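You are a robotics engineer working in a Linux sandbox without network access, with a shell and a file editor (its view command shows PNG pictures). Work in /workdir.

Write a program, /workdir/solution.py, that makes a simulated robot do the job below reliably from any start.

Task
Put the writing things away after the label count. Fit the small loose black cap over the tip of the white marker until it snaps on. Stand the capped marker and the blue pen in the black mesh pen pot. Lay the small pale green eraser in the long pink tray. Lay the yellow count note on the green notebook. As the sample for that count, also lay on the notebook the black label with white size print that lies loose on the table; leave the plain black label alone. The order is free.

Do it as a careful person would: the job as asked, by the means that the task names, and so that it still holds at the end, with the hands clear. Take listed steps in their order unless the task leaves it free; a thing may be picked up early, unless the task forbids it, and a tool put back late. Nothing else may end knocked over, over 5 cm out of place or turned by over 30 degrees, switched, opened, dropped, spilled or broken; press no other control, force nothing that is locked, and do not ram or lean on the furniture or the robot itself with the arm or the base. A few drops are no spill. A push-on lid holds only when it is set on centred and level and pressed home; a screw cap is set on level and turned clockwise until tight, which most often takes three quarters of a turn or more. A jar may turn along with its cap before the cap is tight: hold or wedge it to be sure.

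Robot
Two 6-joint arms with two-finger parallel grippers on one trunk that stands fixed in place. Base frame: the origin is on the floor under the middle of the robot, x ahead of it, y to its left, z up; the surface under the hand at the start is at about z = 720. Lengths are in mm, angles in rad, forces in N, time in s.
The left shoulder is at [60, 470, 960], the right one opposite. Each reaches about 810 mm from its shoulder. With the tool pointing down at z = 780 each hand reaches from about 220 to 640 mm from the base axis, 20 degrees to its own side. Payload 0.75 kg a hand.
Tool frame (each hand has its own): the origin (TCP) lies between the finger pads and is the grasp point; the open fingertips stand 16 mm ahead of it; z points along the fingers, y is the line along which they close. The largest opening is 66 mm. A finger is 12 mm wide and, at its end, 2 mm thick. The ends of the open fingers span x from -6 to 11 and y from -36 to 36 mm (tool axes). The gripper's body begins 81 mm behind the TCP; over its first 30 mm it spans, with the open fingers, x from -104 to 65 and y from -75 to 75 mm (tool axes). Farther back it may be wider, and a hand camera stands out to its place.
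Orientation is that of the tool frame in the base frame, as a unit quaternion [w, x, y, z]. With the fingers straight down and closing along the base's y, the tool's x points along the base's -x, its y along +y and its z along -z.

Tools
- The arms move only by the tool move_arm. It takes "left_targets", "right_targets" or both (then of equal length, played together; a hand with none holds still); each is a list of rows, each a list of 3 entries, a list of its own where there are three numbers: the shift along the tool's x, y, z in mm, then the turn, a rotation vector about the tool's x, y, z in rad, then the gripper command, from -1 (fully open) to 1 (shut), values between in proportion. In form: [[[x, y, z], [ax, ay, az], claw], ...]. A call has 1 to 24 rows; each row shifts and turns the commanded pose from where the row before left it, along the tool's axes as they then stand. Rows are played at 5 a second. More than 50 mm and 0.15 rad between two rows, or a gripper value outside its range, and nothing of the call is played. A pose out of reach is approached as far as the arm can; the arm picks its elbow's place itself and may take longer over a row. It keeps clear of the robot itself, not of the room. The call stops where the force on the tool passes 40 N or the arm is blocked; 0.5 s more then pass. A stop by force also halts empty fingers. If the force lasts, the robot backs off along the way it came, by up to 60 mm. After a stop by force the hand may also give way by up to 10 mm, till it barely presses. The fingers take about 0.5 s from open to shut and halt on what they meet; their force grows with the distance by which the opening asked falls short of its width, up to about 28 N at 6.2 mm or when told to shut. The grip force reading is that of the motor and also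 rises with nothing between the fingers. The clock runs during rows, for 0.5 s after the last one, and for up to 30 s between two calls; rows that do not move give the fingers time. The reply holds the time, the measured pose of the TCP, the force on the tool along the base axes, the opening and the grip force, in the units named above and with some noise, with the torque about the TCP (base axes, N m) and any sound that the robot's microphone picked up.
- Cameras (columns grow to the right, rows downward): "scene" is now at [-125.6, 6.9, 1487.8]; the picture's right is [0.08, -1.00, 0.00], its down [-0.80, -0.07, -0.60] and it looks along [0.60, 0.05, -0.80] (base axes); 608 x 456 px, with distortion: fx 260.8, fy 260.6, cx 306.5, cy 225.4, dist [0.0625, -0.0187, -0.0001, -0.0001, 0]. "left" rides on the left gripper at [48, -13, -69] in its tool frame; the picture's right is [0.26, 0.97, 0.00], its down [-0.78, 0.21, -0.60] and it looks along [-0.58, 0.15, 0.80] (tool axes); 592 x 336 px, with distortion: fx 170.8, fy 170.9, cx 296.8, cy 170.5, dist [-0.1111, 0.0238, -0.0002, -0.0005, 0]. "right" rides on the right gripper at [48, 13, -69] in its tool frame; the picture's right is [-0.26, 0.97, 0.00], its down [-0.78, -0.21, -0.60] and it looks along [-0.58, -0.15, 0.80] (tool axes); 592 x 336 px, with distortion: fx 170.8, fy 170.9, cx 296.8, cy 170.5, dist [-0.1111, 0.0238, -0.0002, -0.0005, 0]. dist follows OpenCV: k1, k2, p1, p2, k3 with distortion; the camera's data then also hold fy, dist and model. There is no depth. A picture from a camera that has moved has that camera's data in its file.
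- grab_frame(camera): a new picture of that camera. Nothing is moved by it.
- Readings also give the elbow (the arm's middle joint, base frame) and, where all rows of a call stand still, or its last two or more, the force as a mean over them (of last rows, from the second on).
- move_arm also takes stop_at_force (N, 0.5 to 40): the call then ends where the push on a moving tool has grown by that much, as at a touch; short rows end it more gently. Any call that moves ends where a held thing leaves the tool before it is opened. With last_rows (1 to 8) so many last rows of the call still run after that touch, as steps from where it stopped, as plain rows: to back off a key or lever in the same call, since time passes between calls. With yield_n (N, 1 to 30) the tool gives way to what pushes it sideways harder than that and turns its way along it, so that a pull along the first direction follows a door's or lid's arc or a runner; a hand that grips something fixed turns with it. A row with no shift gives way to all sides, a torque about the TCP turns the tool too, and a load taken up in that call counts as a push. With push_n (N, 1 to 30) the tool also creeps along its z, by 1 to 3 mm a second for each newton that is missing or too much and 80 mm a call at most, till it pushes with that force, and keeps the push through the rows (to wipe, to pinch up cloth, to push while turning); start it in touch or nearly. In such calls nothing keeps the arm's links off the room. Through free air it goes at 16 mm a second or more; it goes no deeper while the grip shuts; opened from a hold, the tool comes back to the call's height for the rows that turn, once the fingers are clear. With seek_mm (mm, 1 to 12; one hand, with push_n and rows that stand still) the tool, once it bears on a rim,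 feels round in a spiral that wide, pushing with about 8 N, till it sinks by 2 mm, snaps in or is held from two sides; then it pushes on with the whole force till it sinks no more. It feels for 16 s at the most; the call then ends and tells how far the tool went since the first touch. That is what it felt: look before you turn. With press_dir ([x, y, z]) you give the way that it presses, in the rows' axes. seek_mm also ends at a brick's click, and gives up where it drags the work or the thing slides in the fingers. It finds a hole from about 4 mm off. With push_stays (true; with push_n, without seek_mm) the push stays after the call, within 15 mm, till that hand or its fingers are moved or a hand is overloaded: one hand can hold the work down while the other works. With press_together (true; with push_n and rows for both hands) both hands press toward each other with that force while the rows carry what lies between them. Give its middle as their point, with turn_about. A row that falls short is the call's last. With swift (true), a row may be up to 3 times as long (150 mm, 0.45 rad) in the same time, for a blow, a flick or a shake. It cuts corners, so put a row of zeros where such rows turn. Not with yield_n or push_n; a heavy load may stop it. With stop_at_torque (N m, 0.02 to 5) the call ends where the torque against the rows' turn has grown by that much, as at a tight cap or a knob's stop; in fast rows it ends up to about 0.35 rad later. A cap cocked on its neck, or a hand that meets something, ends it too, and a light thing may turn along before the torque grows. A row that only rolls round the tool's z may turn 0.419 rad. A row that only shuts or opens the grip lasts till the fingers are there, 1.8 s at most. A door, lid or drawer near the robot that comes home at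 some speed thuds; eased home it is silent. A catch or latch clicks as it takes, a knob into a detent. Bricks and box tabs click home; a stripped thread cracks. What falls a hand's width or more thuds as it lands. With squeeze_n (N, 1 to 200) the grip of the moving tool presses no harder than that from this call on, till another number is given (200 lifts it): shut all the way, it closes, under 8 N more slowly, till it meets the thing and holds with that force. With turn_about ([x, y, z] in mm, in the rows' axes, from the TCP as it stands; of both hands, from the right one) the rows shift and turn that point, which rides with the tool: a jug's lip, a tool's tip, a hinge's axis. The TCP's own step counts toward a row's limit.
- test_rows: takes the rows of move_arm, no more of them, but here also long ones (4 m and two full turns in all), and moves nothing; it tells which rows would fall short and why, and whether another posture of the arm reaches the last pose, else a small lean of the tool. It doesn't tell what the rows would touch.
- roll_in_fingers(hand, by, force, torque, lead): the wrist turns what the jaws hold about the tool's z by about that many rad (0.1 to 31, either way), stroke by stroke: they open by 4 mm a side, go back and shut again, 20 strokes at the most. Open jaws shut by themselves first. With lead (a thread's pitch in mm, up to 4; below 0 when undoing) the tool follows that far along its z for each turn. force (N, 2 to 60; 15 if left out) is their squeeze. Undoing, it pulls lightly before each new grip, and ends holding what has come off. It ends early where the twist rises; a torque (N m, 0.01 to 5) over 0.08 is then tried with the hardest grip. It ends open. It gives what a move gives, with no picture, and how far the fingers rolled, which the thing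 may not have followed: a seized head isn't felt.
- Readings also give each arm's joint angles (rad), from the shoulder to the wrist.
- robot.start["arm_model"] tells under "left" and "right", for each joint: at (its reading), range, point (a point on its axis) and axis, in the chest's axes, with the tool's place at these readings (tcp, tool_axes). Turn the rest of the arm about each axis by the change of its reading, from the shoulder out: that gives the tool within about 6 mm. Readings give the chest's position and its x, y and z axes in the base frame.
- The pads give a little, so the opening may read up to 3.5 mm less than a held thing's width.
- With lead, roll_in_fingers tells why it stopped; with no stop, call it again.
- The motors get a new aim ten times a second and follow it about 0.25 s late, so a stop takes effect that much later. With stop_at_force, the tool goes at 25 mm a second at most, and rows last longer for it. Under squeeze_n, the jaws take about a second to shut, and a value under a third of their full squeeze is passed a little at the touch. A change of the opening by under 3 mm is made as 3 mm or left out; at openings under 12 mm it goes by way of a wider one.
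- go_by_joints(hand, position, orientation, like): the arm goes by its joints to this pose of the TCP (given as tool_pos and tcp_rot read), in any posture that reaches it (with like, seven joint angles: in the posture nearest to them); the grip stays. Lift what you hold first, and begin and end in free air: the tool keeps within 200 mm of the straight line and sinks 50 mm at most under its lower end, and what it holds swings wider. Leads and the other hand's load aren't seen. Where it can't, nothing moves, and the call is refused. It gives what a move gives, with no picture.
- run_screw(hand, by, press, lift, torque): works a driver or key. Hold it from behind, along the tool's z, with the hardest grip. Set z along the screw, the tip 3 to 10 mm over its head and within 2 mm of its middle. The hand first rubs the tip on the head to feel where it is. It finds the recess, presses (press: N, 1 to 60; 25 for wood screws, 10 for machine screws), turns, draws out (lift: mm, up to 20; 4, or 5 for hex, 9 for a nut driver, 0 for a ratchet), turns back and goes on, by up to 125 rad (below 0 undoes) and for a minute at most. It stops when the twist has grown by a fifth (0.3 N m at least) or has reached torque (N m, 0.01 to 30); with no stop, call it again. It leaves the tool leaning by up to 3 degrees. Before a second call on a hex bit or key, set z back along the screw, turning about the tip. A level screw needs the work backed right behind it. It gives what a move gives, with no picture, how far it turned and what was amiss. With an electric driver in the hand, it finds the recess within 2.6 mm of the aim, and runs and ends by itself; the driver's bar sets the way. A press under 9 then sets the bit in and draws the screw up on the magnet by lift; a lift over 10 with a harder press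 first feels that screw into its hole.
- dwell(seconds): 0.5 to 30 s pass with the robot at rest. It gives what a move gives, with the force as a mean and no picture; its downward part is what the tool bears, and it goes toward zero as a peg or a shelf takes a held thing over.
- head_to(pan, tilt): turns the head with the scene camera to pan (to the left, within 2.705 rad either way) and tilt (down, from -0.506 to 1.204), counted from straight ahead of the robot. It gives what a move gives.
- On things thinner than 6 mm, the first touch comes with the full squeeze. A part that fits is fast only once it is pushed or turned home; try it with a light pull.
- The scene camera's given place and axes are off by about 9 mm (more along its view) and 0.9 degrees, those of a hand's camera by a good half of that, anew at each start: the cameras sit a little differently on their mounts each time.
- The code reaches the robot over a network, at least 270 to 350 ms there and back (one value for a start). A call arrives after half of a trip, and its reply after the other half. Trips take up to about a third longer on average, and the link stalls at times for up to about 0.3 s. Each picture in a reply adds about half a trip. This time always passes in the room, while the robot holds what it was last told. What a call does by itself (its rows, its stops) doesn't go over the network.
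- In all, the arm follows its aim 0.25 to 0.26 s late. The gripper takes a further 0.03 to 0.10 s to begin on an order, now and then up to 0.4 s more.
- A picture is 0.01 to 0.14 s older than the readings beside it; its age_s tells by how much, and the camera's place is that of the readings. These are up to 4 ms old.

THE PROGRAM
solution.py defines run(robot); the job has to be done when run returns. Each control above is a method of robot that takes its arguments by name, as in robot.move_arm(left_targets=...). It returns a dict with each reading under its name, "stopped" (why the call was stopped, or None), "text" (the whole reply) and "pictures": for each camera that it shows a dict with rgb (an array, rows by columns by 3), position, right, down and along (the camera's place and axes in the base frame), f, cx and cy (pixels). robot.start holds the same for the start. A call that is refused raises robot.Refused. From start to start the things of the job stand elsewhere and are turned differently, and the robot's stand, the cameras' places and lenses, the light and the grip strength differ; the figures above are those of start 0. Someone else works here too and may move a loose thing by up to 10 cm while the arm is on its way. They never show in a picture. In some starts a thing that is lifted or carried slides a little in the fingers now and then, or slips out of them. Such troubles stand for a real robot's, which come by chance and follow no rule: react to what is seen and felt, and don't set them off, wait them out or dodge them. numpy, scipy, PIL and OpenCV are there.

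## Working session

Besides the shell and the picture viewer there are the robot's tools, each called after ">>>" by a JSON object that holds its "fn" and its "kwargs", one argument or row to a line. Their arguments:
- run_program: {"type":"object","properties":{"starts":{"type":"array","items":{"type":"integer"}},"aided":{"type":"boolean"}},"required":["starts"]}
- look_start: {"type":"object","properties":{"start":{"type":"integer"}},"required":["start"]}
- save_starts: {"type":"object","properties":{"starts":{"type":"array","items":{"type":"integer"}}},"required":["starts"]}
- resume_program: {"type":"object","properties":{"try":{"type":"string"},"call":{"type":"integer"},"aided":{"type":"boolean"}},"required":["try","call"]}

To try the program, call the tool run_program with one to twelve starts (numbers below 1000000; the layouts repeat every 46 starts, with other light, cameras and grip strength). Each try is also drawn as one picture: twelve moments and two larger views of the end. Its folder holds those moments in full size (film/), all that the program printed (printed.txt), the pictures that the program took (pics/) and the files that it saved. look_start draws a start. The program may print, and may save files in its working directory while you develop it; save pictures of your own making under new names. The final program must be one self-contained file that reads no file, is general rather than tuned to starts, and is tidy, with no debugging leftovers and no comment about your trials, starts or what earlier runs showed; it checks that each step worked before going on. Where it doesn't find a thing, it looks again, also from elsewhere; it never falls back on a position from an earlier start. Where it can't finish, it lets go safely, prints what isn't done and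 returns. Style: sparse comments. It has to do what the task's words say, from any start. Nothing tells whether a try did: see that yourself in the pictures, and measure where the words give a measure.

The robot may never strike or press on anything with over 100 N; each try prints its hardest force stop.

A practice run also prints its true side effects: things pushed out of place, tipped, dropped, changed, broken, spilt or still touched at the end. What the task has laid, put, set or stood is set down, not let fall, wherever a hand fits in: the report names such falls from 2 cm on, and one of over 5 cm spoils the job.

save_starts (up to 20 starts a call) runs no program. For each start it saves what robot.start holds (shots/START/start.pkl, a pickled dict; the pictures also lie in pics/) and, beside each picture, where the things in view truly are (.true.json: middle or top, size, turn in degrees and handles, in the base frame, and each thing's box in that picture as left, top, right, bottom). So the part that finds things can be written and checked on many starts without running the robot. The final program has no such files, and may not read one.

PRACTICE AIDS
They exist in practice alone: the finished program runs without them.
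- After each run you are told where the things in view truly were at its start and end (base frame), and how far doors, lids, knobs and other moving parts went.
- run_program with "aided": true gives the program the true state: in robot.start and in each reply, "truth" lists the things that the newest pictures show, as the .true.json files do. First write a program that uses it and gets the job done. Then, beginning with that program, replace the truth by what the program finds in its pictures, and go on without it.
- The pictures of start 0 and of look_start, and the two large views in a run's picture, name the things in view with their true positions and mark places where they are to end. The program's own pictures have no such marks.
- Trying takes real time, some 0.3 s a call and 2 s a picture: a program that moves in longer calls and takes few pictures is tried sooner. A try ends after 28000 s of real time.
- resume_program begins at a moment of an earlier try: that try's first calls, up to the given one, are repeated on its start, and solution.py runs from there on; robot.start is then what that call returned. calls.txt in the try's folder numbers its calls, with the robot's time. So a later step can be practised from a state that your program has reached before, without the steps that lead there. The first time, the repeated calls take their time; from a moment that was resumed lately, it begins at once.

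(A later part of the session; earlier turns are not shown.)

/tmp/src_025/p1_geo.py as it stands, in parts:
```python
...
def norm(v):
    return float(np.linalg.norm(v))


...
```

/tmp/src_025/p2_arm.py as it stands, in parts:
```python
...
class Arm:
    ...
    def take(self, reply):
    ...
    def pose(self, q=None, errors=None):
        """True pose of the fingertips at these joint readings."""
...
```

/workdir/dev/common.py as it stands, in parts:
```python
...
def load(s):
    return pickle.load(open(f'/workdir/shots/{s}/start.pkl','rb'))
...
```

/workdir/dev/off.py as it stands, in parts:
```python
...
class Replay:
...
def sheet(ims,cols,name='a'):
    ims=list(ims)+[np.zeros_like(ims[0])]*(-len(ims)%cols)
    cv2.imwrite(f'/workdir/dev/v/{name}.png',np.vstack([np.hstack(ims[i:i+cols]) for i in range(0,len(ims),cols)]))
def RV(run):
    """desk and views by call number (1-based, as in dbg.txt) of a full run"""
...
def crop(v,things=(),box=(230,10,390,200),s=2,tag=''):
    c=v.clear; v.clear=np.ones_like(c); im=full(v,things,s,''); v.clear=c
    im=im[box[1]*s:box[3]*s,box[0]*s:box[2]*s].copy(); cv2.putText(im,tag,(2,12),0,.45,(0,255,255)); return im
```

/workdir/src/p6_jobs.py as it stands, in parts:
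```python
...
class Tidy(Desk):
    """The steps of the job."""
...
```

```bash
cd /workdir; awk '/job capped/{c++} c==1' runs/026_start65/dbg.txt | grep -v holding| cut -c1-190 | head -120
```

```text
[167|409] job capped marker
[167|409] pick left marker
[167|409]  !! pick Blocked no room or reach for the left hand
[167|409] pick right marker
[170|0]  refind 1.35 marker [463.3 -47.6 726.7] yaw -0 up 0 m 0.93 true [464.0, -51.0, 727.0]
[173|433]  lowered right p [464.8 -47.3 723.6] lean 10 w 30.2 g 0.1 F [-6.7 -7.5  5. ] miss [0.3 0.3 0.2]
[177|440] picked right p [464.7 -45.1 754.4] lean 10 w 12.1 g 25.1 F [16.9 22.1 -6.7]
[177|440] set_down right marker
[184|453] set right p [292.7 -28.1 779.4] lean 10 w 23.1 g 0.1 F [-1.3  1.  -9.3]
[184|453] pick left marker
[189|0]  refind 1.54 marker [292.9 -30.6 726.7] yaw -30 up 0 m 0.93 true [293.0, -32.0, 727.0]
[195|480]  lowered left p [309.  -40.8 723.3] lean 7 w 29.8 g 0.1 F [-10.9  22.1   4.2] miss [ 0.1 -1.   0.1]
[199|486] picked left p [309.2 -43.1 754.7] lean 8 w 12.1 g 25.0 F [ 10.7 -21.2  -9.2]
[199|486] pick right cap
[203|0]  refind 0.18 cap [ 338.7 -177.7  736.5] yaw 0 up 90 m 0.86 true [339.0, -180.0, 736.0]
[207|509]  lowered right p [ 338.5 -177.2  739.1] lean 24 w 34.1 g 0.0 F [1.8 0.4 2. ] miss [-0.1  0.5  1.1]
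[210|514] picked right p [ 339.  -177.2  767.9] lean 24 w 13.7 g 25.7 F [12.3 12.3 -9.6]
[210|514] meet
[213|0]  sight left 0.9 in hand [-17.7  -0.1  -4.6] [0.999, -0.011, -0.038] marker [375.2  67.7 810.3] yaw -90 up 47 m 0.00 true [376.0, 65.0, 808.0]
[219|0] sight left 0.76 in hand [-17.6  -0.2  -5.4] [0.998, -0.013, -0.054] marker [376.3  67.  811.1] yaw -90 up 47 m 0.00 true [377.0, 64.0, 808.0]
[219|0] sight right 0.6 in hand [ 2.4  0.1 -6.1] [0.468, -0.015, -0.884] cap [374.7  -7.6 889.8] yaw -95 up 47 m 0.00 true [376.0, -1.0, 885.0]
[219|0] apart [108.5   1.8]
[226|0] sight left 0.72 in hand [-17.7  -0.3  -5.4] [0.998, -0.014, -0.056] marker [376.5  66.8 810.4] yaw -90 up 48 m 0.00 true [378.0, 63.0, 808.0]
[226|0] sight right 0.7 in hand [-0.3 -0.   2.5] [0.401, -0.006, -0.916] cap [375.1  12.1 869.5] yaw -83 up 47 m 0.00 true [377.0, 12.0, 871.0]
[226|0] apart [80.6  3.1]
[233|0] sight left 0.73 in hand [-17.7  -0.3  -5.6] [0.999, -0.013, -0.052] marker [376.4  67.2 809.1] yaw -90 up 47 m 0.00 true [377.0, 64.0, 806.0]
[233|0] sight right 0.79 in hand [-0.3 -0.1  2. ] [0.415, -0.014, -0.91] cap [376.8   5.3 875.2] yaw -91 up 47 m 0.00 true [378.0, 6.0, 877.0]
[233|0] apart [90.5  0.7]
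[233|0] push_cap_home
[236|558]  in 29.0 27.87 0.33 False
[238|560]  in 26.0 24.46 0.23 False
[241|565]  in 23.0 23.66 1.33 False
[244|569]  in 20.0 23.44 0.02 False
[247|573]  in 17.0 16.24 3.85 False
[248|574]  in 14.0 8.15 3.4 False
[249|576]  in 11.0 10.49 2.02 False
[250|577]  in 8.0 7.84 3.64 False
[251|578]  in 5.0 4.68 3.63 False
[252|580]  in 2.0 2.58 3.9 False
[253|581]  push 4 0.61 4.16 False
[254|583]  push 7 0.22 4.23 False
[255|585]  push 10 0.15 4.14 False
[256|586]  push 13 0.15 3.45 False
[257|588]  push 16 -0.03 3.67 False
[258|590]  push 19 -1.06 3.83 False
[259|592]  push 22 -9.17 4.69 False
[262|598] meet
[266|0]  sight left 0.85 in hand [-21.6  -0.3  -9.2] [0.987, -0.009, 0.16] marker [355.3 118.8 841. ] yaw -73 up 33 m 0.00 true [357.0, 115.0, 838.0]
[275|0] sight left 0.72 in hand [-21.7  -0.3  -8.9] [0.987, -0.008, 0.163] marker [354.8 118.8 842.7] yaw -73 up 33 m 0.00 true [356.0, 115.0, 840.0]
[275|0] sight right 0.69 in hand [-1.6  0.   4.2] [0.451, -0.003, -0.893] cap [381.   38.6 894.3] yaw -72 up 31 m 0.00 true [384.0, 31.0, 900.0]
[275|0] apart [98.9  2.8]
[282|0] sight left 0.69 in hand [-21.7  -0.3  -8.9] [0.986, -0.007, 0.165] marker [355.1 118.9 843.9] yaw -73 up 33 m 0.00 true [356.0, 115.0, 841.0]
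[282|0] sight right 0.6 in hand [ 2.2  0.3 -4.8] [0.533, -0.011, -0.846] cap [378.6  39.7 896.7] yaw -69 up 30 m 0.00 true [380.0, 40.0, 897.0]
[282|0] apart [98.1  1.3]
[289|0] sight left 0.74 in hand [-21.7  -0.2  -7.7] [0.983, -0.004, 0.183] marker [354.6 117.8 843.5] yaw -74 up 32 m 0.00 true [356.0, 115.0, 842.0]
[289|0] sight right 0.81 in hand [ 2.   0.8 -4.5] [0.505, 0.007, -0.863] cap [377.2  47.7 891.1] yaw -76 up 34 m 0.00 true [379.0, 48.0, 891.0]
[289|0] apart [87.6  2.8]
[294|0] sight left 0.67 in hand [-21.7  -0.3  -8.6] [0.986, -0.006, 0.165] marker [354.7 118.4 844.4] yaw -73 up 33 m 0.00 true [356.0, 115.0, 842.0]
[294|0] sight right 0.78 in hand [ 2.   0.9 -4.8] [0.522, -0.004, -0.853] cap [375.5  44.8 892. ] yaw -73 up 32 m 0.00 true [378.0, 45.0, 892.0]
[294|0] apart [90.  2.]
[298|0] sight left 0.69 in hand [-21.8  -0.3  -8.4] [0.986, -0.006, 0.166] marker [354.6 118.5 844.7] yaw -73 up 33 m 0.00 true [356.0, 115.0, 842.0]
[298|0] sight right 0.81 in hand [ 2.1  1.1 -4.6] [0.504, -0.005, -0.864] cap [375.6  48.2 892.4] yaw -74 up 35 m 0.00 true [378.0, 48.0, 893.0]
[298|0] apart [87.4  0.7]
[298|0] push_cap_home
[300|653]  in 29.0 27.14 0.85 False
[302|656]  in 26.0 25.51 0.19 False
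[305|659]  in 23.0 22.5 1.1 False
[308|663]  in 20.0 19.6 0.79 False
[311|667]  in 17.0 16.84 1.18 False
[312|669]  in 14.0 15.45 2.79 False
[313|670]  in 11.0 14.46 2.89 False
[314|671]  in 8.0 12.09 3.81 False
[315|673]  in 5.0 7.76 4.84 False
[317|677] meet
[322|0]  sight left 0.88 in hand [-21.6  -0.4  -8.6] [0.983, -0.002, 0.181] marker [356.4 114.3 842.1] yaw -68 up 44 m 0.00 true [359.0, 111.0, 840.0]
[328|0] sight left 0.71 in hand [-21.7  -0.5  -9.4] [0.985, -0.003, 0.17] marker [355.3 114.9 843.8] yaw -67 up 44 m 0.00 true [358.0, 111.0, 841.0]
[328|0] sight right 0.78 in hand [ 2.4  1.1 -5.1] [0.497, -0.007, -0.868] cap [385.2  45.3 912.6] yaw -68 up 44 m 0.00 true [387.0, 46.0, 912.0]
[328|0] apart [102.2   3.6]
[335|0] sight left 0.73 in hand [-21.6  -0.5  -9.2] [0.985, -0.002, 0.172] marker [355.4 114.6 844.7] yaw -68 up 44 m 0.00 true [358.0, 111.0, 842.0]
[335|0] sight right 0.8 in hand [ 2.2  1.3 -5. ] [0.497, -0.013, -0.867] cap [380.3  56.  905.6] yaw -67 up 45 m 0.00 true [382.0, 57.0, 906.0]
[335|0] apart [88.1  1.1]
[335|0] push_cap_home
[338|714]  in 29.0 26.03 1.12 False
[340|716]  in 26.0 25.32 0.75 False
[341|718]  in 23.0 22.44 0.51 False
[342|719]  in 20.0 19.51 0.45 False
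[345|723]  in 17.0 16.21 0.68 False
[346|724]  in 14.0 14.22 1.36 False
[347|725]  in 11.0 13.51 1.91 False
[348|727]  in 8.0 13.48 2.24 False
[349|728]  in 5.0 9.4 3.4 False
[350|730]  in 2.0 6.6 4.54 False
[352|734] meet
[357|0]  sight left 0.9 in hand [-21.6  -0.5  -9.8] [0.983, -0.003, 0.183] marker [397.3  62.7 855.1] yaw -67 up 44 m 0.00 true [399.0, 59.0, 852.0]
[366|0] sight left 0.81 in hand [-21.6  -0.4  -9.5] [0.983, -0.005, 0.183] marker [398.5  62.2 854.5] yaw -67 up 44 m 0.00 true [401.0, 58.0, 852.0]
[366|0] sight right 0.69 in hand [ 2.   1.4 -5.6] [0.51, -0.003, -0.86] cap [427.7  -5.4 927. ] yaw -66 up 44 m 0.00 true [429.0, -4.0, 927.0]
[366|0] apart [103.4   0.8]
[373|0] sight left 0.73 in hand [-21.6  -0.4  -9.7] [0.983, -0.006, 0.182] marker [398.7  62.4 854.2] yaw -66 up 44 m 0.00 true [401.0, 58.0, 852.0]
[373|0] sight right 0.68 in hand [ 2.   1.3 -5. ] [0.5, 0.011, -0.866] cap [424.6   4.8 914.8] yaw -67 up 44 m 0.00 true [426.0, 6.0, 915.0]
[373|0] apart [87.5  0.9]
[373|0] push_cap_home
[374|773]  in 29.0 26.78 0.47 False
[377|777]  in 26.0 21.15 1.08 False
[380|781]  in 23.0 20.51 1.18 False
[383|785]  in 20.0 16.12 1.38 False
[386|789]  in 17.0 14.77 0.92 False
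[387|791]  in 14.0 15.31 7.07 False
[389|795] recover
[389|795]  set_down right cap
[397|812]  set right p [ 412.9 -191.7  786.1] lean 30 w 23.4 g 0.2 F [13.9 15.5 -7.4]
[397|812]  set_down left marker
[403|827]  set left p [330.1 169.1 776.9] lean 13 w 23.1 g 0.1 F [ 4.8 -5.5 -7.3]
[403|827] take_stock
[438|919]    notebook [472.1 167.1 726.5] yaw 6 up 0 m 0.81 true [469.0, 164.0, 726.0] 
[438|919]    tray [ 524.1 -334.1  725.5] yaw 90 up 0 m 0.74 true [526.0, -335.0, 725.0] 
[438|919]    pot [ 303.5 -262.6  769. ] yaw 0 up 90 m 0.70 true [304.0, -265.0, 769.0] 
[438|919]    pen [292.3  31.7 724.8] yaw -37 up 0 m 0.87 true [294.0, 31.0, 725.0] 
[438|919]    note [498.9 -41.2 720.3] yaw 24 up 0 m 0.97 true [500.0, -44.0, 721.0] 
[438|919]    cap [ 413.7 -190.1  736.5] yaw 0 up 90 m 0.86 true [416.0, -193.0, 736.0] 
[438|919]    marker [336.  188.7 726.7] yaw -92 up 0 m 0.93 true [337.0, 187.0, 727.0] 
```

```bash
cd /workdir; cat > /tmp/caps.py <<'E'
import sys,re,glob
for f in sorted(sum([glob.glob(f'runs/{r}_*/dbg.txt') for r in sys.argv[1:]],[])):
    out=None
    for l in open(f):
        w=l.split()[1:]
        if not w: continue
        if w[0]=='push_cap_home': out=[]; continue
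        if out is not None:
            if w[0]=='in': out.append(f'{float(w[2]):.0f}/{float(w[3]):.1f}'+('*' if w[4]=='True' else ''))
            elif w[0]=='push': out.append(f'F{w[1]}:{float(w[2]):.0f}/{float(w[3]):.1f}'+('*' if w[4]=='True' else ''))
            elif w[0] in('meet','withdraw','recover'): print(f[5:16].strip('/d'),*out,w[0]); out=None
E
python3 /tmp/caps.py 019 020 021 025 026; cat dev/t.py | head -60; cat dev/dbg.py
```

```text
019_start2 29/0.8 26/0.4 23/0.6 20/0.2 17/0.1 14/0.6 11/0.5 8/0.7 6/0.9 4/0.5 F4:4/0.5 F7:3/0.6* withdraw
019_start20 30/0.6 25/1.0 24/0.8 21/0.3 17/0.1 15/0.8 12/0.8 8/0.6 6/0.5 4/0.5 F4:3/0.9* withdraw
019_start38 27/1.3 24/0.3 22/0.8 19/0.7 16/0.4 12/0.8 9/1.3 6/1.3 3/1.6 3/1.2 F4:2/1.5 F7:1/2.0* withdraw
019_start7 27/0.8 23/1.6 21/0.8 18/2.3 14/1.4 11/1.9 8/1.3 7/1.7 4/1.7 3/1.2 F4:3/1.1 F7:3/1.2* withdraw
021_start15 27/0.8 25/0.6 23/0.5 19/0.7 17/1.8 14/0.6 11/0.7 8/0.9 4/1.7 3/1.4 F4:2/1.2 F7:1/1.7* withdraw
021_start23 28/2.3 26/1.4 24/0.2 18/0.9 17/0.1 13/0.6 11/0.5 8/0.4 5/0.5 2/1.0 F4:2/0.8 F7:1/1.1* withdraw
021_start26 28/0.8 24/0.9 22/0.7 20/0.9 16/0.6 13/0.5 9/0.7 7/0.2 4/0.4 3/0.5 F4:2/0.2 F7:2/0.4* withdraw
021_start36 29/2.0 26/1.2 23/0.8 20/0.6 18/0.7 14/0.7 12/0.3 9/0.2 6/0.4 4/0.5 F4:4/0.4 F7:3/1.0* withdraw
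021_start38 28/1.3 25/1.2 22/0.8 20/0.7 18/0.9 14/2.4 11/1.9 8/2.2 5/1.9 3/2.2 F4:2/2.1 F7:1/2.4* withdraw
021_start4 28/1.5 26/0.3 23/0.7 20/1.9 17/1.3 14/1.6 11/1.1 8/1.1 4/1.1 2/0.9 F4:1/1.0* withdraw
025_start53 29/1.1 25/1.6 21/1.1 19/0.7 17/0.7 14/1.2 12/0.7 9/0.8 5/0.8 4/0.9 F4:4/0.6 F7:3/0.9* withdraw
025_start54 25/2.1 25/1.0 21/1.4 19/0.6 14/0.8 13/0.3 9/0.4 6/0.8 4/0.6 2/0.4 F4:2/0.2 F7:1/0.7* withdraw
025_start57 26/1.5 25/0.6 21/0.1 19/0.7 16/0.4 12/0.6 9/0.4 5/0.6 3/0.5 2/0.6 F4:2/0.2 F7:1/0.8* withdraw
025_start58 28/1.4 26/1.4 22/3.2 20/1.8 16/1.4 13/0.7 9/0.1 7/0.3 3/0.3 2/0.3 F4:2/0.6 F7:1/1.0* withdraw
025_start59 28/1.1 25/0.6 23/0.6 19/0.5 16/0.5 14/0.8 10/0.9 7/0.6 4/1.1 3/0.8 F4:1/1.4* withdraw
025_start62 25/0.8 24/1.0 21/0.5 17/0.4 14/0.4 11/0.8 9/1.0 6/0.9 3/0.4 2/0.3 F4:1/0.2* withdraw
025_start67 30/1.3 24/1.8 23/1.0 17/1.1 16/0.7 14/0.7 10/0.5 7/1.0 3/0.5 3/0.5 F4:3/0.2 F7:2/0.5* withdraw
025_start75 28/0.8 25/0.6 22/0.3 19/1.2 17/0.7 13/0.5 10/0.4 8/0.6 4/0.9 2/0.9 F4:2/1.4 F7:1/1.6* withdraw
026_start47 28/0.4 26/0.2 23/0.7 20/0.7 17/0.5 14/0.8 11/0.5 8/0.4 5/0.2 4/1.0 F4:4/0.7 F7:3/0.9 F10:3/0.8 F13:2/1.1 F16:0/2.0 F19:-1/2.4 F22:-9/2.2 meet
026_start47 27/0.5 26/0.5 26/0.1 25/1.3 22/1.8 22/4.5 meet
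026_start47 28/0.5 27/1.1 24/0.1 20/0.2 17/0.2 13/1.8 11/1.7 7/1.4 4/1.0 3/0.8 F4:2/0.7 F7:2/0.7 F10:2/0.6* withdraw
026_start49 27/1.8 25/0.8 22/0.5 19/0.4 17/0.4 14/0.8 10/0.9 7/0.9 4/1.1 2/1.3 F4:2/1.4 F7:2/1.7 F10:1/2.0* withdraw
026_start51 30/1.2 26/1.1 23/1.2 19/0.5 16/0.4 14/1.0 11/0.8 7/0.5 4/0.2 3/0.3 F4:1/0.2* withdraw
026_start52 31/1.4 26/0.5 22/0.8 19/0.6 16/0.4 14/0.6 10/0.3 7/0.9 5/1.1 4/0.9 F4:4/1.1 F7:3/1.2* withdraw
026_start56 27/0.5 26/0.4 22/0.3 20/0.6 18/0.9 14/1.8 11/1.1 8/0.7 5/0.6 2/1.1 F4:2/0.7 F7:1/0.6* withdraw
026_start60 31/3.0 28/1.9 26/2.0 26/1.7 8/2.5 12/0.5 13/2.6 12/4.2 8/5.0 meet
026_start60 29/0.7 27/2.4 25/2.0 25/3.8 14/8.6 withdraw
026_start63 31/2.2 26/0.9 24/0.7 21/0.5 18/0.7 15/0.6 12/0.4 9/0.7 6/0.8 5/0.8 F4:4/1.6 F7:3/1.1* withdraw
026_start64 27/0.7 24/0.9 22/0.6 19/1.9 16/0.8 14/1.1 10/0.8 7/1.2 4/1.3 2/1.4 F4:1/1.3* withdraw
026_start65 28/0.3 24/0.2 24/1.3 23/0.0 16/3.9 8/3.4 10/2.0 8/3.6 5/3.6 3/3.9 F4:1/4.2 F7:0/4.2 F10:0/4.1 F13:0/3.5 F16:-0/3.7 F19:-1/3.8 F22:-9/4.7 meet
026_start65 27/0.8 26/0.2 22/1.1 20/0.8 17/1.2 15/2.8 14/2.9 12/3.8 8/4.8 meet
026_start65 26/1.1 25/0.8 22/0.5 20/0.5 16/0.7 14/1.4 14/1.9 13/2.2 9/3.4 7/4.5 meet
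026_start65 27/0.5 21/1.1 21/1.2 16/1.4 15/0.9 15/7.1 recover
026_start65 25/1.4 24/0.4 21/3.3 19/0.8 16/0.3 12/2.0 10/1.7 7/1.8 4/1.6 2/1.4 F4:2/1.8 F7:1/1.4* withdraw
026_start68 28/1.9 24/0.7 20/0.9 17/0.5 15/0.5 13/0.4 9/0.3 6/0.1 4/0.6 3/0.1 F4:2/0.8* withdraw
#TRACE
def face(t):
    c=np.array(t['own_corners']); return int(np.sign(np.cross(c[1]-c[0],c[2]-c[1])[2]))
def trials(d,r,kind,widths,rng):
    a=d.left; name=NAMES[kind]
    for w in widths:
        SHEETS[kind]=w
        try:
            for _ in range(4):
                try: d.choose(a,d.bow_grips(d.things[kind]),PICK_WIDTH[kind],[kind],alone=True); break
                except Blocked: d.slide(kind)
            d.make_way(a); pose=d.approach(a,kind,d.bow_grips,PICK_WIDTH[kind]); t0=r.truth[name]
            c=np.array(t0['own_corners']); way=int(abs(unit(c[2]-c[1])@pose[1][:,1])>.7)
            got=d.grasp(a,kind,*pose)
            t=r.truth[name]; p,R=a.pose(); log('LIFT',kind,w,a.width,'way',way,'before',c[:,2],t0['top_z'],((np.array(t['own_corners'])+d.G-p)@R).round().astype(int).tolist(),face(t),'hump',t['top_z']-np.array(t['own_corners'])[:,2].min())
            ok=t['centre'][2]>735
            def targets():
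                for p in d.spots():
                    if d.gap(p,[kind])>50 and norm(level(p-a.shoulder))<540 and p[0]>280:
                        for turn in ROUND: yield 20*rng.random()+0.06*abs(norm(p-a.pose()[0])-220),a.load.at(p+1.3*Z,rot(turn*Z)@d.rested[kind])
            if got:
                d.set_down(a,targets); d.nipped[kind]=[a.pose()[1][:,1]]
            v=d.look(a); t=r.truth[name]; e=norm((t['centre']+d.G-d.things[kind].p)[:2])
            log('RESULT',kind,w,'got',got,'lifted',ok,'err',e,'len',norm(np.diff(t['own_corners'],axis=0)[1]),'face',face(t),'open',t['lies_open'],'top',t['top_z'],np.array(t['own_corners'])[:,2])
            c=np.array(t['own_corners']); k=int(np.argmax([norm(c[i]-c[i-1]) for i in range(4)]))
            d.things[kind]=d.things[kind].at(at_height(c.mean(0)+d.G,720.3),rot(bearing(c[k]-c[k-1])*Z))
        except Trouble as e:
            log('FAIL',e); d.recover(); return
def run(robot):
    ROB[0]=r=Rec(robot); d=quick(r,Tidy); d.printed=True; rng=np.random.default_rng(1)
    try:
        for a in d.arms: a.anchor(); a.opening=OPEN; d.swing(a,PARK)
        a=d.left
        for place in SURVEY[:3]+[PARK]: d.swing(a,place)
        trials(d,r,'label',(25,)*5,rng)
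        m=d.left if norm(d.things['marker'].p-d.left.shoulder)<600 else d.right
        d.pick(m,'marker',d.cross_grips); d.lay_down(m,d.right)
        trials(d,r,'note',(41,)*4,rng)
    finally: r.dump()
import pickle
np.set_printoptions(precision=1,suppress=True,linewidth=200)
def TT(rep):
    return {x['name']+('_top' if 'top' in x else ''):x for x in rep['truth']}
class Rec:
    """records pictures and readings"""
    def __init__(s,r): s._r=r; s.start=r.start; s.Refused=r.Refused; s.log=[]; s.truth=TT(r.start) if 'truth' in r.start else {}
    def __getattr__(s,n):
        def f(**kw):
            rep=getattr(s._r,n)(**kw); s.log.append((n,kw,dict(rep)))
            if rep.get('truth'): s.truth.update(TT(rep))
            return rep
        return f
    def dump(s): pickle.dump(dict(start=dict(s.start),log=s.log),open('log.pkl','wb'))
def loadcal(robot,A):
    c=min(CALS,key=lambda c:norm(np.array(c[0])-robot.start['left_tool_pos']))[1]
    for s,a in A.items(): a.errors,a.mount=c[s]
    return c
def st(a,tag=''):
    p,R=a.pose(); g,G=a.pose(a.goal)
    ex=[l for l in a.reply['text'].split('\n') if not l.startswith(('time','left_','right_','chest','head','left joints','right joints'))]
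    print(tag,a.side[0],'t',a.reply['time'],'p',p,'err',p-g,np.degrees(rotvec(R@G.T)),'F',a.force,'w',a.width,a.grip,*ex)
def tr(robot,n):
    t=robot.truth[n]; print('   ',n,t['centre'],t.get('own_corners',''),t.get('lies_open',''),t.get('tilt',''),t.get('top_z',''))
def sheet(robot,a,n,tag=''):
    a.look(); t=robot.truth[n]; c=np.array(t['own_corners']); e=[norm(c[i]-c[i-1]) for i in range(4)]
    print('   ',tag,t['centre'],'edges',np.array(e),'open',t['lies_open'],'top',t['top_z'],'w',a.width,a.grip)
    k=int(np.argmax(e)); return c.mean(0),bearing(c[k]-c[k-1])
NAMES={'marker':'marker pen','pen':'pen','cap':'marker cap','pot':'pen pot','eraser':'eraser','note':'count note','label':'lone size label','notebook':'notebook','tray':'long pink tray'}
def quick(robot,cls,only=None):
    """desk with stored calibration and true places"""
    d=cls(robot); c=loadcal(robot,{'left':d.left,'right':d.right}); T=robot.truth; d.G=c['gauge']
    for k,n in NAMES.items():
        t=c['truth'][n]; m=resting(k,upright=k in('cap','pot'))
        d.things[k]=m.at(at_height(t['centre']+d.G,m.p[2]),rot(np.radians(t.get('yaw',20)+{'marker':90,'pen':180}.get(k,0))*Z)@m.R)
    d.near=d.things['note'].p[0]-270; d.back=d.near+325; d.end=500
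    d.fence(d.things['note'].p[1]-180)
    return d
def snum(robot): 
    import os; return int(os.getcwd().split('start')[-1].split('_')[0])
```

```bash
cd /workdir/dev; cat > /tmp/captr.py <<'E'
import sys; sys.path.insert(0,'/workdir/dev')
from off import *
run,a,b=sys.argv[1],int(sys.argv[2]),int(sys.argv[3])
r=Replay(run); d=Tidy(r); c=pickle.load(open(f'/workdir/runs/{run}/cal.pkl','rb'))
for x in d.arms: x.errors,x.mount=c[x.side]
for i,(n,kw,rep) in enumerate(r.log):
    if 'left_tool_pos' in rep:
        for x in d.arms: x.take(rep)
    if a<=i+1<=b and n!='grab_frame':
        T={t['name']:t for t in rep.get('truth') or [] if 'centre' in t}
        s=f'{i+1} {"".join(k[0] for k in kw if "targets" in k)} L{d.left.pose()[0]} R{d.right.pose()[0]} qR{np.round(d.right.q*1000).astype(int)} w{d.right.width}'
        if 'marker pen' in T and 'marker cap' in T:
            m,k=T['marker pen'],T['marker cap']; v=np.array(k['centre'])-m['centre']; ax=-d.right.pose()[1][:,2]
            s+=f' v{v} |{norm(v):.1f}| vt{np.degrees(np.arccos(v[2]/norm(v))):.0f} tilts {m["tilt"]} {k["tilt"]}'
        print(s,*[l for l in rep['text'].split('\n') if 'heard' in l])
E
python3 /tmp/captr.py 026_start65 233 262; python3 /tmp/captr.py 026_start65 300 317; grep -n "push_cap_home" ../runs/026_start47/dbg.txt
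```

```text
234 r L[375.2  49.8 818. ] R[376.4  10.4 871.5] qR[ 721  794 1190  899 1206  342] w13.7 v[  1. -52.  65.] |83.2| vt39 tilts 46 42
235 r L[375.2  49.8 817.8] R[375.3  10.  871.2] qR[ 720  801 1181  899 1220  342] w13.7 v[ -1. -52.  65.] |83.2| vt39 tilts 46 42
236 r L[375.2  49.7 817.7] R[377.    9.1 871.5] qR[ 716  801 1179  899 1221  342] w13.7 v[  1. -53.  65.] |83.9| vt39 tilts 46 42
237 r L[375.2  49.8 817.6] R[374.8  11.  871.5] qR[ 722  802 1179  900 1220  342] w13.7 v[ -1. -51.  65.] |82.6| vt38 tilts 46 42
238 r L[375.6  50.1 817.5] R[377.3  11.3 868.6] qR[ 723  805 1174  888 1209  351] w13.7 v[  0. -51.  63.] |81.1| vt39 tilts 46 41
239 r L[376.8  51.2 817.3] R[379.   12.6 868.8] qR[ 723  808 1168  890 1205  356] w13.7 v[  1. -51.  63.] |81.1| vt39 tilts 46 41
240 r L[377.   51.6 816.9] R[378.9  13.5 868.5] qR[ 721  817 1160  899 1214  356] w13.7 v[  1. -51.  63.] |81.1| vt39 tilts 46 42
241 r L[376.4  51.6 816.2] R[377.9  12.9 867.3] qR[ 722  817 1161  894 1216  346] w13.7 v[  0. -51.  62.] |80.3| vt39 tilts 46 42
242 r L[377.6  53.3 814.7] R[379.1  14.4 865.1] qR[ 723  832 1139  890 1226  349] w13.7 v[  0. -51.  62.] |80.3| vt39 tilts 46 42
243 r L[377.7  53.8 814.1] R[379.4  14.9 864.6] qR[ 723  835 1136  892 1226  358] w13.7 v[  1. -51.  62.] |80.3| vt39 tilts 46 41
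244 r L[377.8  54.1 813.8] R[379.7  15.5 864.9] qR[ 723  836 1135  894 1224  358] w13.7 v[  1. -51.  63.] |81.1| vt39 tilts 46 42
245 r L[374.5  51.2 813.1] R[378.5  21.7 856.9] qR[ 732  857 1126  909 1206  354] w13.7 v[  3. -41.  55.] |68.7| vt37 tilts 46 41
246 r L[374.5  51.  813.4] R[378.2  22.3 857.9] qR[ 732  861 1117  909 1216  354] w13.7 v[  2. -41.  56.] |69.4| vt36 tilts 46 42
247 r L[374.6  50.8 813.5] R[380.   19.8 859.4] qR[ 724  861 1116  915 1226  337] w13.7 v[  4. -43.  57.] |71.5| vt37 tilts 46 42
248 r L[372.3  49.1 813.7] R[377.9  21.3 852.3] qR[ 729  861 1143  930 1196  319] w13.7 v[  4. -40.  50.] |64.2| vt39 tilts 47 43
249 r L[372.3  49.2 813.8] R[373.4  21.3 855.5] qR[ 735  845 1161  927 1192  318] w13.7 v[  0. -41.  52.] |66.2| vt38 tilts 48 43
250 r L[372.9  49.4 813.8] R[372.2  23.8 854.1] qR[ 741  849 1156  924 1187  332] w13.7 v[ -1. -38.  51.] |63.6| vt37 tilts 48 42
251 r L[373.1  49.5 813.9] R[372.5  26.1 852. ] qR[ 744  859 1145  925 1185  332] w13.7 v[ -1. -36.  49.] |60.8| vt36 tilts 48 43
252 r L[373.2  49.5 813.9] R[372.5  27.6 850.6] qR[ 746  865 1138  925 1184  332] w13.7 v[ -2. -34.  48.] |58.9| vt35 tilts 48 43
253 lr L[373.7  49.2 814.3] R[373.3  29.1 850. ] qR[ 748  869 1132  925 1181  340] w13.7 v[ -1. -33.  47.] |57.4| vt35 tilts 48 42
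254 lr L[374.3  49.8 814.8] R[373.7  30.  850.1] qR[ 748  869 1134  932 1177  340] w13.7 v[ -2. -32.  46.] |56.1| vt35 tilts 48 43
255 lr L[374.7  49.8 814.8] R[374.1  30.  850. ] qR[ 747  869 1133  932 1176  342] w13.7 v[ -1. -32.  46.] |56.0| vt35 tilts 48 43
256 lr L[374.7  50.  814.7] R[374.7  29.9 849.6] qR[ 746  871 1131  932 1176  344] w13.7 v[ -1. -33.  45.] |55.8| vt36 tilts 49 42
257 lr L[375.4  50.  814.8] R[375.1  30.1 849.6] qR[ 746  872 1129  932 1176  342] w13.7 v[ -1. -33.  45.] |55.8| vt36 tilts 49 42
258 lr L[376.1  49.6 815.5] R[375.3  30.4 849.6] qR[ 746  872 1130  934 1174  339] w13.5 v[ -1. -32.  46.] |56.0| vt35 tilts 49 42
259 lr L[377.6  46.9 818.6] R[374.8  30.9 844.5] qR[ 747  882 1130  939 1170  339] w13.4 v[ -4. -36.  42.] |55.5| vt41 tilts 56 43
260 lr L[376.7  46.6 818.7] R[373.   30.5 843. ] qR[ 750  885 1124  925 1176  344] w12.7 v[ -6. -37.  41.] |55.6| vt42 tilts 58 42
261 r L[375.7  46.  818.5] R[377.5  22.7 852.4] qR[ 735  864 1127  908 1199  356] w12.7 v[  0. -45.  52.] |68.8| vt41 tilts 58 41
262 r L[375.5  46.2 818.4] R[377.5 -15.  893.6] qR[ 681  715 1262  888 1248  344] w12.7 v[  1. -83.  93.] |124.7| vt42 tilts 58 41
300 r L[359.4  96.2 854.1] R[374.1  56.9 888.3] qR[  991   585  1383   318   584 -1667] w12.6 v[ 21. -63.  49.] |82.5| vt54 tilts 60 57
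301 r L[359.4  96.2 854.2] R[374.   60.5 889.4] qR[  994   590  1375   321   578 -1663] w12.6 v[ 21. -59.  49.] |79.5| vt52 tilts 60 57
302 r L[359.4  96.2 854.3] R[373.7  57.8 887. ] qR[  996   590  1375   293   588 -1642] w12.6 v[ 20. -62.  47.] |80.3| vt54 tilts 60 56
303 r L[359.4  96.2 854.3] R[374.9  61.2 886.8] qR[ 1001   596  1370   284   572 -1632] w12.6 v[ 22. -58.  47.] |77.8| vt53 tilts 60 56
304 r L[359.4  96.1 854.4] R[374.2  61.  886.4] qR[ 1001   596  1370   284   576 -1632] w12.6 v[ 21. -59.  46.] |77.7| vt54 tilts 60 56
305 r L[359.   95.8 854.5] R[372.1  60.2 885.8] qR[ 1001   598  1363   284   597 -1627] w12.6 v[ 19. -59.  46.] |77.2| vt53 tilts 60 56
306 r L[359.   95.8 854.5] R[373.2  62.6 884.9] qR[ 1004   602  1362   278   580 -1614] w12.6 v[ 20. -57.  44.] |74.7| vt54 tilts 60 56
307 r L[358.8  95.9 854.8] R[372.7  62.7 885. ] qR[ 1005   603  1359   278   586 -1614] w12.6 v[ 19. -57.  44.] |74.5| vt54 tilts 60 56
308 r L[358.8  95.9 854.8] R[372.2  62.6 884.7] qR[ 1006   603  1359   272   587 -1611] w12.6 v[ 19. -57.  44.] |74.5| vt54 tilts 60 56
309 r L[358.8  95.9 854.9] R[373.6  64.7 882.7] qR[ 1009   610  1358   265   571 -1627] w12.6 v[ 20. -55.  43.] |72.6| vt54 tilts 60 56
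310 r L[358.4  95.6 854.9] R[371.9  65.1 883.3] qR[ 1010   610  1354   271   581 -1627] w12.6 v[ 20. -54.  43.] |71.9| vt53 tilts 60 56
311 r L[358.4  95.6 855. ] R[372.1  64.9 883.1] qR[ 1010   610  1353   267   582 -1614] w12.6 v[ 20. -54.  43.] |71.9| vt53 tilts 60 56
312 r L[358.4  95.5 855.1] R[372.8  65.5 881.8] qR[ 1011   615  1349   255   581 -1595] w12.6 v[ 21. -53.  41.] |70.2| vt54 tilts 60 56
313 r L[358.7  95.7 855.1] R[373.   66.7 881.5] qR[ 1016   616  1348   239   573 -1583] w12.6 v[ 21. -53.  41.] |70.2| vt54 tilts 60 55
314 r L[359.2  96.4 854.8] R[373.7  69.8 880.3] qR[ 1018   627  1335   234   572 -1576] w12.6 v[ 20. -50.  40.] |67.1| vt53 tilts 60 56
315 r L[359.1  96.3 854.9] R[373.5  73.8 878.6] qR[ 1023   639  1319   230   572 -1569] w12.6 v[ 20. -46.  38.] |62.9| vt53 tilts 60 56
316 r L[357.8  95.3 855. ] R[371.2  60.3 885.7] qR[ 1002   591  1382   300   571 -1635] w12.6 v[ 19. -58.  45.] |75.8| vt54 tilts 60 57
317 r L[358.   95.4 855.3] R[377.4  29.  906.3] qR[  954   492  1482   347   585 -1716] w12.6 v[ 25. -89.  65.] |113.0| vt55 tilts 60 57
96:[221|0] push_cap_home
141:[279|0] push_cap_home
175:[330|0] push_cap_home
```

```bash
cd /workdir/dev; python3 /tmp/captr.py 026_start60 250 270; python3 /tmp/captr.py 026_start60 291 310; grep "sight\|apart\|picked\|push_cap" ../runs/026_start47/dbg.txt | cut -c1-170 | head -48
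```

```text
251 r L[337.4  92.2 841.7] R[322.4  61.2 896. ] qR[1070  524 1428  180  654 1435] w12.4 v[-21. -41.  70.] |83.8| vt33 tilts 33 32
252 r L[337.7  92.4 841.6] R[324.8  64.1 898.2] qR[1071  526 1421  175  644 1415] w12.4 v[-19. -39.  73.] |84.9| vt31 tilts 33 33
253 r L[337.7  92.4 841.5] R[327.2  62.6 897.6] qR[1070  527 1419  154  646 1424] w12.4 v[-16. -40.  72.] |83.9| vt31 tilts 33 33
254 r L[338.1  92.7 841.4] R[328.2  68.1 897.2] qR[1070  538 1410  176  628 1415] w12.4 v[-16. -34.  72.] |81.2| vt28 tilts 33 34
255 r L[338.   92.8 841.3] R[324.7  64.7 894.1] qR[1070  538 1410  180  654 1412] w12.4 v[-19. -38.  69.] |81.0| vt32 tilts 33 32
256 r L[338.   92.9 841.2] R[325.   64.5 893.9] qR[1070  539 1409  178  656 1410] w12.4 v[-19. -38.  69.] |81.0| vt32 tilts 33 32
257 r L[338.3  93.8 840.6] R[325.8  65.6 893.1] qR[1069  544 1403  178  656 1410] w12.4 v[-19. -38.  69.] |81.0| vt32 tilts 34 32
258 r L[338.6  95.1 840. ] R[326.6  66.9 892.4] qR[1069  549 1398  178  654 1410] w12.4 v[-18. -39.  69.] |81.3| vt32 tilts 34 32
259 r L[338.4  95.1 839.8] R[326.4  66.8 892.2] qR[1069  550 1397  180  657 1410] w12.4 v[-18. -39.  69.] |81.3| vt32 tilts 34 32
260 r L[341.3  97.7 838.4] R[329.5  69.9 891.1] qR[1070  557 1394  173  634 1417] w12.4 v[-18. -38.  69.] |80.8| vt31 tilts 34 33
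261 r L[341.5  98.  838. ] R[329.6  70.1 890.6] qR[1070  559 1393  173  634 1417] w12.4 v[-18. -38.  69.] |80.8| vt31 tilts 34 33
262 r L[340.   97.9 836.8] R[328.5  69.4 889.1] qR[1069  562 1389  178  646 1412] w12.4 v[-18. -39.  69.] |81.3| vt32 tilts 34 33
263 r L[337.5  93.3 838.9] R[331.6  74.7 871.7] qR[1069  604 1378  187  613 1401] w12.4 v[-12. -29.  49.] |58.2| vt33 tilts 33 33
264 r L[337.6  93.5 839.2] R[331.5  74.5 873.8] qR[1068  608 1356  182  649 1403] w12.4 v[-12. -29.  52.] |60.7| vt31 tilts 33 32
265 r L[338.4  93.4 839.6] R[332.4  74.2 875.7] qR[1066  609 1346  180  663 1405] w12.4 v[-12. -29.  53.] |61.6| vt31 tilts 33 32
266 r L[338.1  93.1 839.7] R[330.3  71.5 878.5] qR[1070  582 1392  178  618 1410] w12.4 v[-14. -32.  55.] |65.2| vt32 tilts 33 33
267 r L[339.2  93.9 840.1] R[332.   73.4 881.3] qR[1067  586 1378  183  627 1407] w12.4 v[-13. -30.  58.] |66.6| vt29 tilts 30 33
268 r L[340.1  95.1 839.6] R[333.9  76.1 880.8] qR[1066  597 1361  187  632 1405] w12.4 v[-12. -28.  59.] |66.4| vt27 tilts 27 33
269 r L[340.5  95.7 839.6] R[335.7  78.9 878.3] qR[1065  610 1346  187  632 1405] w12.4 v[-10. -25.  56.] |62.1| vt26 tilts 25 33
270 r L[337.   92.6 840.1] R[329.2  67.9 889.6] qR[1065  556 1399  190  639 1401] w12.4 v[-14. -33.  67.] |76.0| vt28 tilts 25 33
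292 r L[377.7  44.9 874. ] R[357.5  14.3 929.4] qR[ 1039   350  1653   -56   454 -1784] w12.4 v[-25. -42.  69.] |84.6| vt35 tilts 38 40
293 r L[377.7  44.8 874.3] R[357.2  11.9 925.8] qR[ 1041   351  1661   -77   453 -1782] w12.4 v[-25. -45.  65.] |82.9| vt38 tilts 38 39
294 r L[377.7  44.8 874.5] R[358.3  13.3 926.6] qR[ 1042   352  1662   -86   442 -1777] w12.4 v[-24. -44.  66.] |82.9| vt37 tilts 38 40
295 r L[378.1  45.1 874.6] R[360.6  15.7 926.8] qR[ 1041   359  1653   -93   436 -1773] w12.4 v[-23. -41.  66.] |81.0| vt35 tilts 38 40
296 r L[378.2  45.4 874.5] R[358.5  17.1 926.7] qR[ 1043   361  1648   -77   443 -1759] w12.4 v[-25. -40.  66.] |81.1| vt36 tilts 38 40
297 r L[378.2  45.4 874.6] R[357.5  14.8 924.7] qR[ 1043   362  1646   -79   461 -1777] w12.4 v[-26. -42.  64.] |80.8| vt38 tilts 38 39
298 r L[379.   46.2 874.3] R[358.4  15.8 924.5] qR[ 1043   365  1642   -79   461 -1778] w12.4 v[-26. -42.  64.] |80.8| vt38 tilts 38 39
299 r L[381.   48.1 874.4] R[360.3  17.5 924.2] qR[ 1044   370  1640   -93   448 -1778] w12.4 v[-26. -42.  64.] |80.8| vt38 tilts 38 40
300 r L[381.1  48.3 874.4] R[361.   17.7 924.6] qR[ 1045   371  1639  -110   447 -1759] w12.4 v[-26. -42.  64.] |80.8| vt38 tilts 38 40
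301 r L[383.6  50.5 873.5] R[363.7  20.4 923.7] qR[ 1046   382  1628  -124   442 -1742] w12.4 v[-25. -41.  64.] |80.0| vt37 tilts 38 40
302 r L[383.2  50.6 873.1] R[362.9  20.4 923.1] qR[ 1042   383  1625   -91   450 -1766] w12.4 v[-26. -42.  63.] |80.1| vt38 tilts 38 40
303 r L[382.7  51.2 872.4] R[362.3  20.8 922.1] qR[ 1041   385  1623   -77   452 -1766] w12.4 v[-26. -42.  63.] |80.1| vt38 tilts 38 39
304 r L[387.8  55.2 871.2] R[367.8  24.4 920.4] qR[ 1031   404  1599   -42   454 -1817] w12.4 v[-25. -42.  63.] |79.7| vt38 tilts 39 40
305 r L[378.8  46.7 873.5] R[367.4  26.  905.7] qR[ 1031   433  1598   -31   441 -1822] w12.4 v[-17. -33.  46.] |59.1| vt39 tilts 38 39
306 r L[379.1  46.5 874.4] R[368.3  26.  906.7] qR[ 1032   437  1580   -44   468 -1822] w12.4 v[-16. -32.  46.] |58.3| vt38 tilts 38 38
307 r L[380.1  46.5 875. ] R[366.6  21.6 916.3] qR[ 1027   401  1617   -23   440 -1833] w12.4 v[-19. -36.  56.] |69.2| vt36 tilts 37 39
308 l L[378.9  45.3 875.6] R[368.2  21.3 923.9] qR[ 1024   388  1620   -23   435 -1836] w12.4 v[  5.   6. 196.] |196.2| vt2 tilts 90 40
309 l L[380.7  96.  902.2] R[368.2  21.1 924.3] qR[ 1024   387  1620   -23   435 -1836] w12.4 v[  5.   6. 197.] |197.2| vt2 tilts 90 40
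[48|124] picked right p [ 292.9 -376.5  753.2] lean 10 w 7.7 g 32.6 F [  8.3   0.8 -11.1]
[123|0] picked left p [292.3   1.5 769.3] lean 1 w 25.0 g 0.1 F [  8.6 -19.1  -7.7]
[181|428] picked left p [440.6  -7.2 753.7] lean 20 w 12.2 g 32.9 F [ 12.4 -22.3  -8.4]
[190|452] picked right p [ 294.4 -132.7  768.5] lean 24 w 15.0 g 32.9 F [ 6.  12.9 -9.1]
[195|0]  sight left 0.74 in hand [-17.3  -0.  -12.9] [0.959, -0.02, 0.284] marker [327.3  67.2 810.1] yaw -89 up 48 m 0.00 true [322.0, 69.0, 808.0]
[203|0] sight left 0.65 in hand [-17.6  -0.3 -14.6] [0.968, -0.023, 0.25] marker [328.6  69.4 809.2] yaw -88 up 50 m 0.00 true [323.0, 69.0, 807.0]
[203|0] sight right 0.76 in hand [ 1.8 -0.3  0. ] [0.381, -0.01, -0.925] cap [328.8  -1.3 887.8] yaw -87 up 47 m 0.00 true [324.0, 5.0, 888.0]
[203|0] apart [105.7   3.3]
[210|0] sight left 0.66 in hand [-17.7  -0.5 -15.3] [0.972, -0.027, 0.234] marker [328.8  70.4 809. ] yaw -88 up 51 m 0.00 true [323.0, 69.0, 807.0]
[210|0] sight right 0.7 in hand [ 2.3 -0.7  0.2] [0.351, -0.004, -0.936] cap [329.7  11.6 875.9] yaw -85 up 50 m 0.00 true [325.0, 18.0, 876.0]
[210|0] apart [89.1  3.5]
[217|0] sight left 0.64 in hand [-17.6  -0.4 -14.8] [0.969, -0.024, 0.247] marker [329.1  70.  808.6] yaw -88 up 50 m 0.00 true [323.0, 70.0, 806.0]
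[217|0] sight right 0.79 in hand [ 1.7 -0.6 -0.4] [0.404, -0.008, -0.915] cap [332.5  14.4 877.3] yaw -94 up 51 m 0.00 true [327.0, 21.0, 877.0]
[217|0] apart [88.4  2.9]
[221|0] sight left 0.62 in hand [-17.6  -0.4 -14.8] [0.969, -0.024, 0.245] marker [329.1  70.1 808.4] yaw -88 up 50 m 0.00 true [323.0, 70.0, 806.0]
[221|0] sight right 0.74 in hand [ 2.2 -0.9 -0.4] [0.372, 0.01, -0.928] cap [331.   12.2 877.3] yaw -85 up 51 m 0.00 true [326.0, 19.0, 878.0]
[221|0] apart [90.   0.7]
[221|0] push_cap_home
[245|0]  sight left 0.76 in hand [-18.3  -0.2 -15.1] [0.956, -0.023, 0.294] marker [310.1 113.6 841.6] yaw -68 up 42 m 0.00 true [304.0, 114.0, 840.0]
[254|0] sight left 0.64 in hand [-18.1  -0.  -13.7] [0.947, -0.019, 0.319] marker [310.3 113.4 842.7] yaw -69 up 40 m 0.00 true [305.0, 115.0, 841.0]
[254|0] sight right 0.48 in hand [  5.7  -0.7 -10.5] [0.638, 0.021, -0.77] cap [340.5  34.5 916.8] yaw -50 up 32 m 0.00 true [336.0, 39.0, 916.0]
[254|0] apart [113.1   5.5]
[258|0] sight left 0.65 in hand [-17.5   0.2 -11.8] [0.929, -0.009, 0.37] marker [310.6 111.5 842.9] yaw -71 up 38 m 0.00 true [305.0, 115.0, 842.0]
[258|0] sight right 0.62 in hand [  7.   -1.  -11.5] [0.408, 0.01, -0.913] cap [334.7  49.2 902.1] yaw -89 up 46 m 0.00 true [330.0, 53.0, 900.0]
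[258|0] apart [89.7  6.7]
[265|0] sight left 0.57 in hand [-18.    0.1 -12.8] [0.942, -0.017, 0.334] marker [310.7 112.4 843.4] yaw -70 up 40 m 0.00 true [305.0, 115.0, 843.0]
[265|0] sight right 0.64 in hand [  5.3  -1.5 -11.3] [0.347, -0.024, -0.937] cap [333.   46.8 897. ] yaw -74 up 40 m 0.00 true [328.0, 51.0, 895.0]
[265|0] apart [87.6  3.4]
[272|0] sight left 0.67 in hand [-17.8   0.3 -11.5] [0.933, -0.013, 0.36] marker [311.  111.4 844.1] yaw -70 up 38 m 0.00 true [305.0, 115.0, 843.0]
[272|0] sight right 0.71 in hand [  4.8  -1.9 -11.3] [0.286, -0.047, -0.957] cap [333.2  49.  900.1] yaw -73 up 42 m 0.00 true [329.0, 53.0, 898.0]
[272|0] apart [86.7  1.9]
[279|0] sight left 0.58 in hand [-17.9   0.1 -12.8] [0.938, -0.015, 0.345] marker [311.1 112.5 845.1] yaw -70 up 39 m 0.00 true [305.0, 115.0, 844.0]
[279|0] sight right 0.67 in hand [  5.3  -1.5 -11.6] [0.269, -0.047, -0.962] cap [333.4  44.6 897.6] yaw -71 up 38 m 0.00 true [329.0, 49.0, 896.0]
[279|0] apart [88.5  4.7]
[279|0] push_cap_home
[298|0]  sight left 0.79 in hand [-18.   -0.1 -13.6] [0.944, -0.012, 0.331] marker [344.3 113.6 837.1] yaw -113 up 45 m 0.00 true [337.0, 115.0, 836.0]
[304|0] sight left 0.63 in hand [-17.1   0.2 -11. ] [0.92, 0.001, 0.392] marker [344.1 111.  836.6] yaw -114 up 42 m 0.00 true [339.0, 114.0, 836.0]
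[304|0] sight right 0.6 in hand [  8.   -0.5 -11.5] [0.346, -0.011, -0.938] cap [313.9  47.9 910.8] yaw -120 up 46 m 0.00 true [308.0, 54.0, 911.0]
[304|0] apart [101.7   7.6]
[309|0] sight left 0.65 in hand [-17.8  -0.  -12.8] [0.938, -0.008, 0.346] marker [345.3 112.8 836.4] yaw -113 up 45 m 0.00 true [339.0, 114.0, 836.0]
[309|0] sight right 0.59 in hand [  8.9  -0.4 -10.7] [0.281, -0.009, -0.96] cap [316.   51.1 895.2] yaw -108 up 43 m 0.00 true [311.0, 57.0, 896.0]
[309|0] apart [90.   6.5]
[316|0] sight left 0.64 in hand [-17.3   0.1 -11.3] [0.924, -0.001, 0.382] marker [344.4 111.6 835.9] yaw -114 up 42 m 0.00 true [339.0, 115.0, 835.0]
[316|0] sight right 0.59 in hand [  8.9  -0.2 -10.7] [0.285, -0.006, -0.959] cap [320.4  55.1 898.4] yaw -114 up 45 m 0.00 true [315.0, 60.0, 899.0]
[316|0] apart [87.5  4. ]
[323|0] sight left 0.62 in hand [-17.1   0.3 -10.8] [0.92, 0.001, 0.392] marker [344.  111.3 835.4] yaw -114 up 42 m 0.00 true [339.0, 115.0, 835.0]
[323|0] sight right 0.63 in hand [  9.2  -0.1 -11.2] [0.292, 0.0, -0.956] cap [317.6  49.3 895.1] yaw -115 up 43 m 0.00 true [313.0, 55.0, 896.0]
[323|0] apart [90.   1.2]
```

```bash
cd /workdir/dev; cat > /tmp/v1.py <<'E'
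import sys; sys.path.insert(0,'/workdir/dev')
from off import *
ims=[]
for run,ks in (('026_start65',(232,233)),('026_start60',(249,250)),('026_start60',(290,291))):
    d,V=RV(run)
    for k in ks:
        v=V[k]; print(run,k,v.cam,v.p,v.R[:,2]*100)
        ims.append(crop(v,(),box=(170,0,430,230),s=2,tag=f'{run} {k} {v.cam}'))
sheet([ims[i] for i in (0,2,4,1,3,5)],3)
E
python3 /tmp/v1.py
```

```text
026_start65 232 left [397.3  78.3 905.9] [-24.1 -10.9 -96.4]
026_start65 233 right [374.6 -48.6 951.5] [ 18.4  51.  -84. ]
026_start60 249 left [375.8 145.9 921.3] [-33.5 -37.5 -86.5]
026_start60 250 right [281.4  41.1 979.7] [ 57.6   4.6 -81.6]
026_start60 290 left [383.6  92.1 964.9] [ -3.4 -30.  -95.3]
026_start60 291 right [361.7 -53.8 996. ] [-24.5  73.3 -63.4]
```

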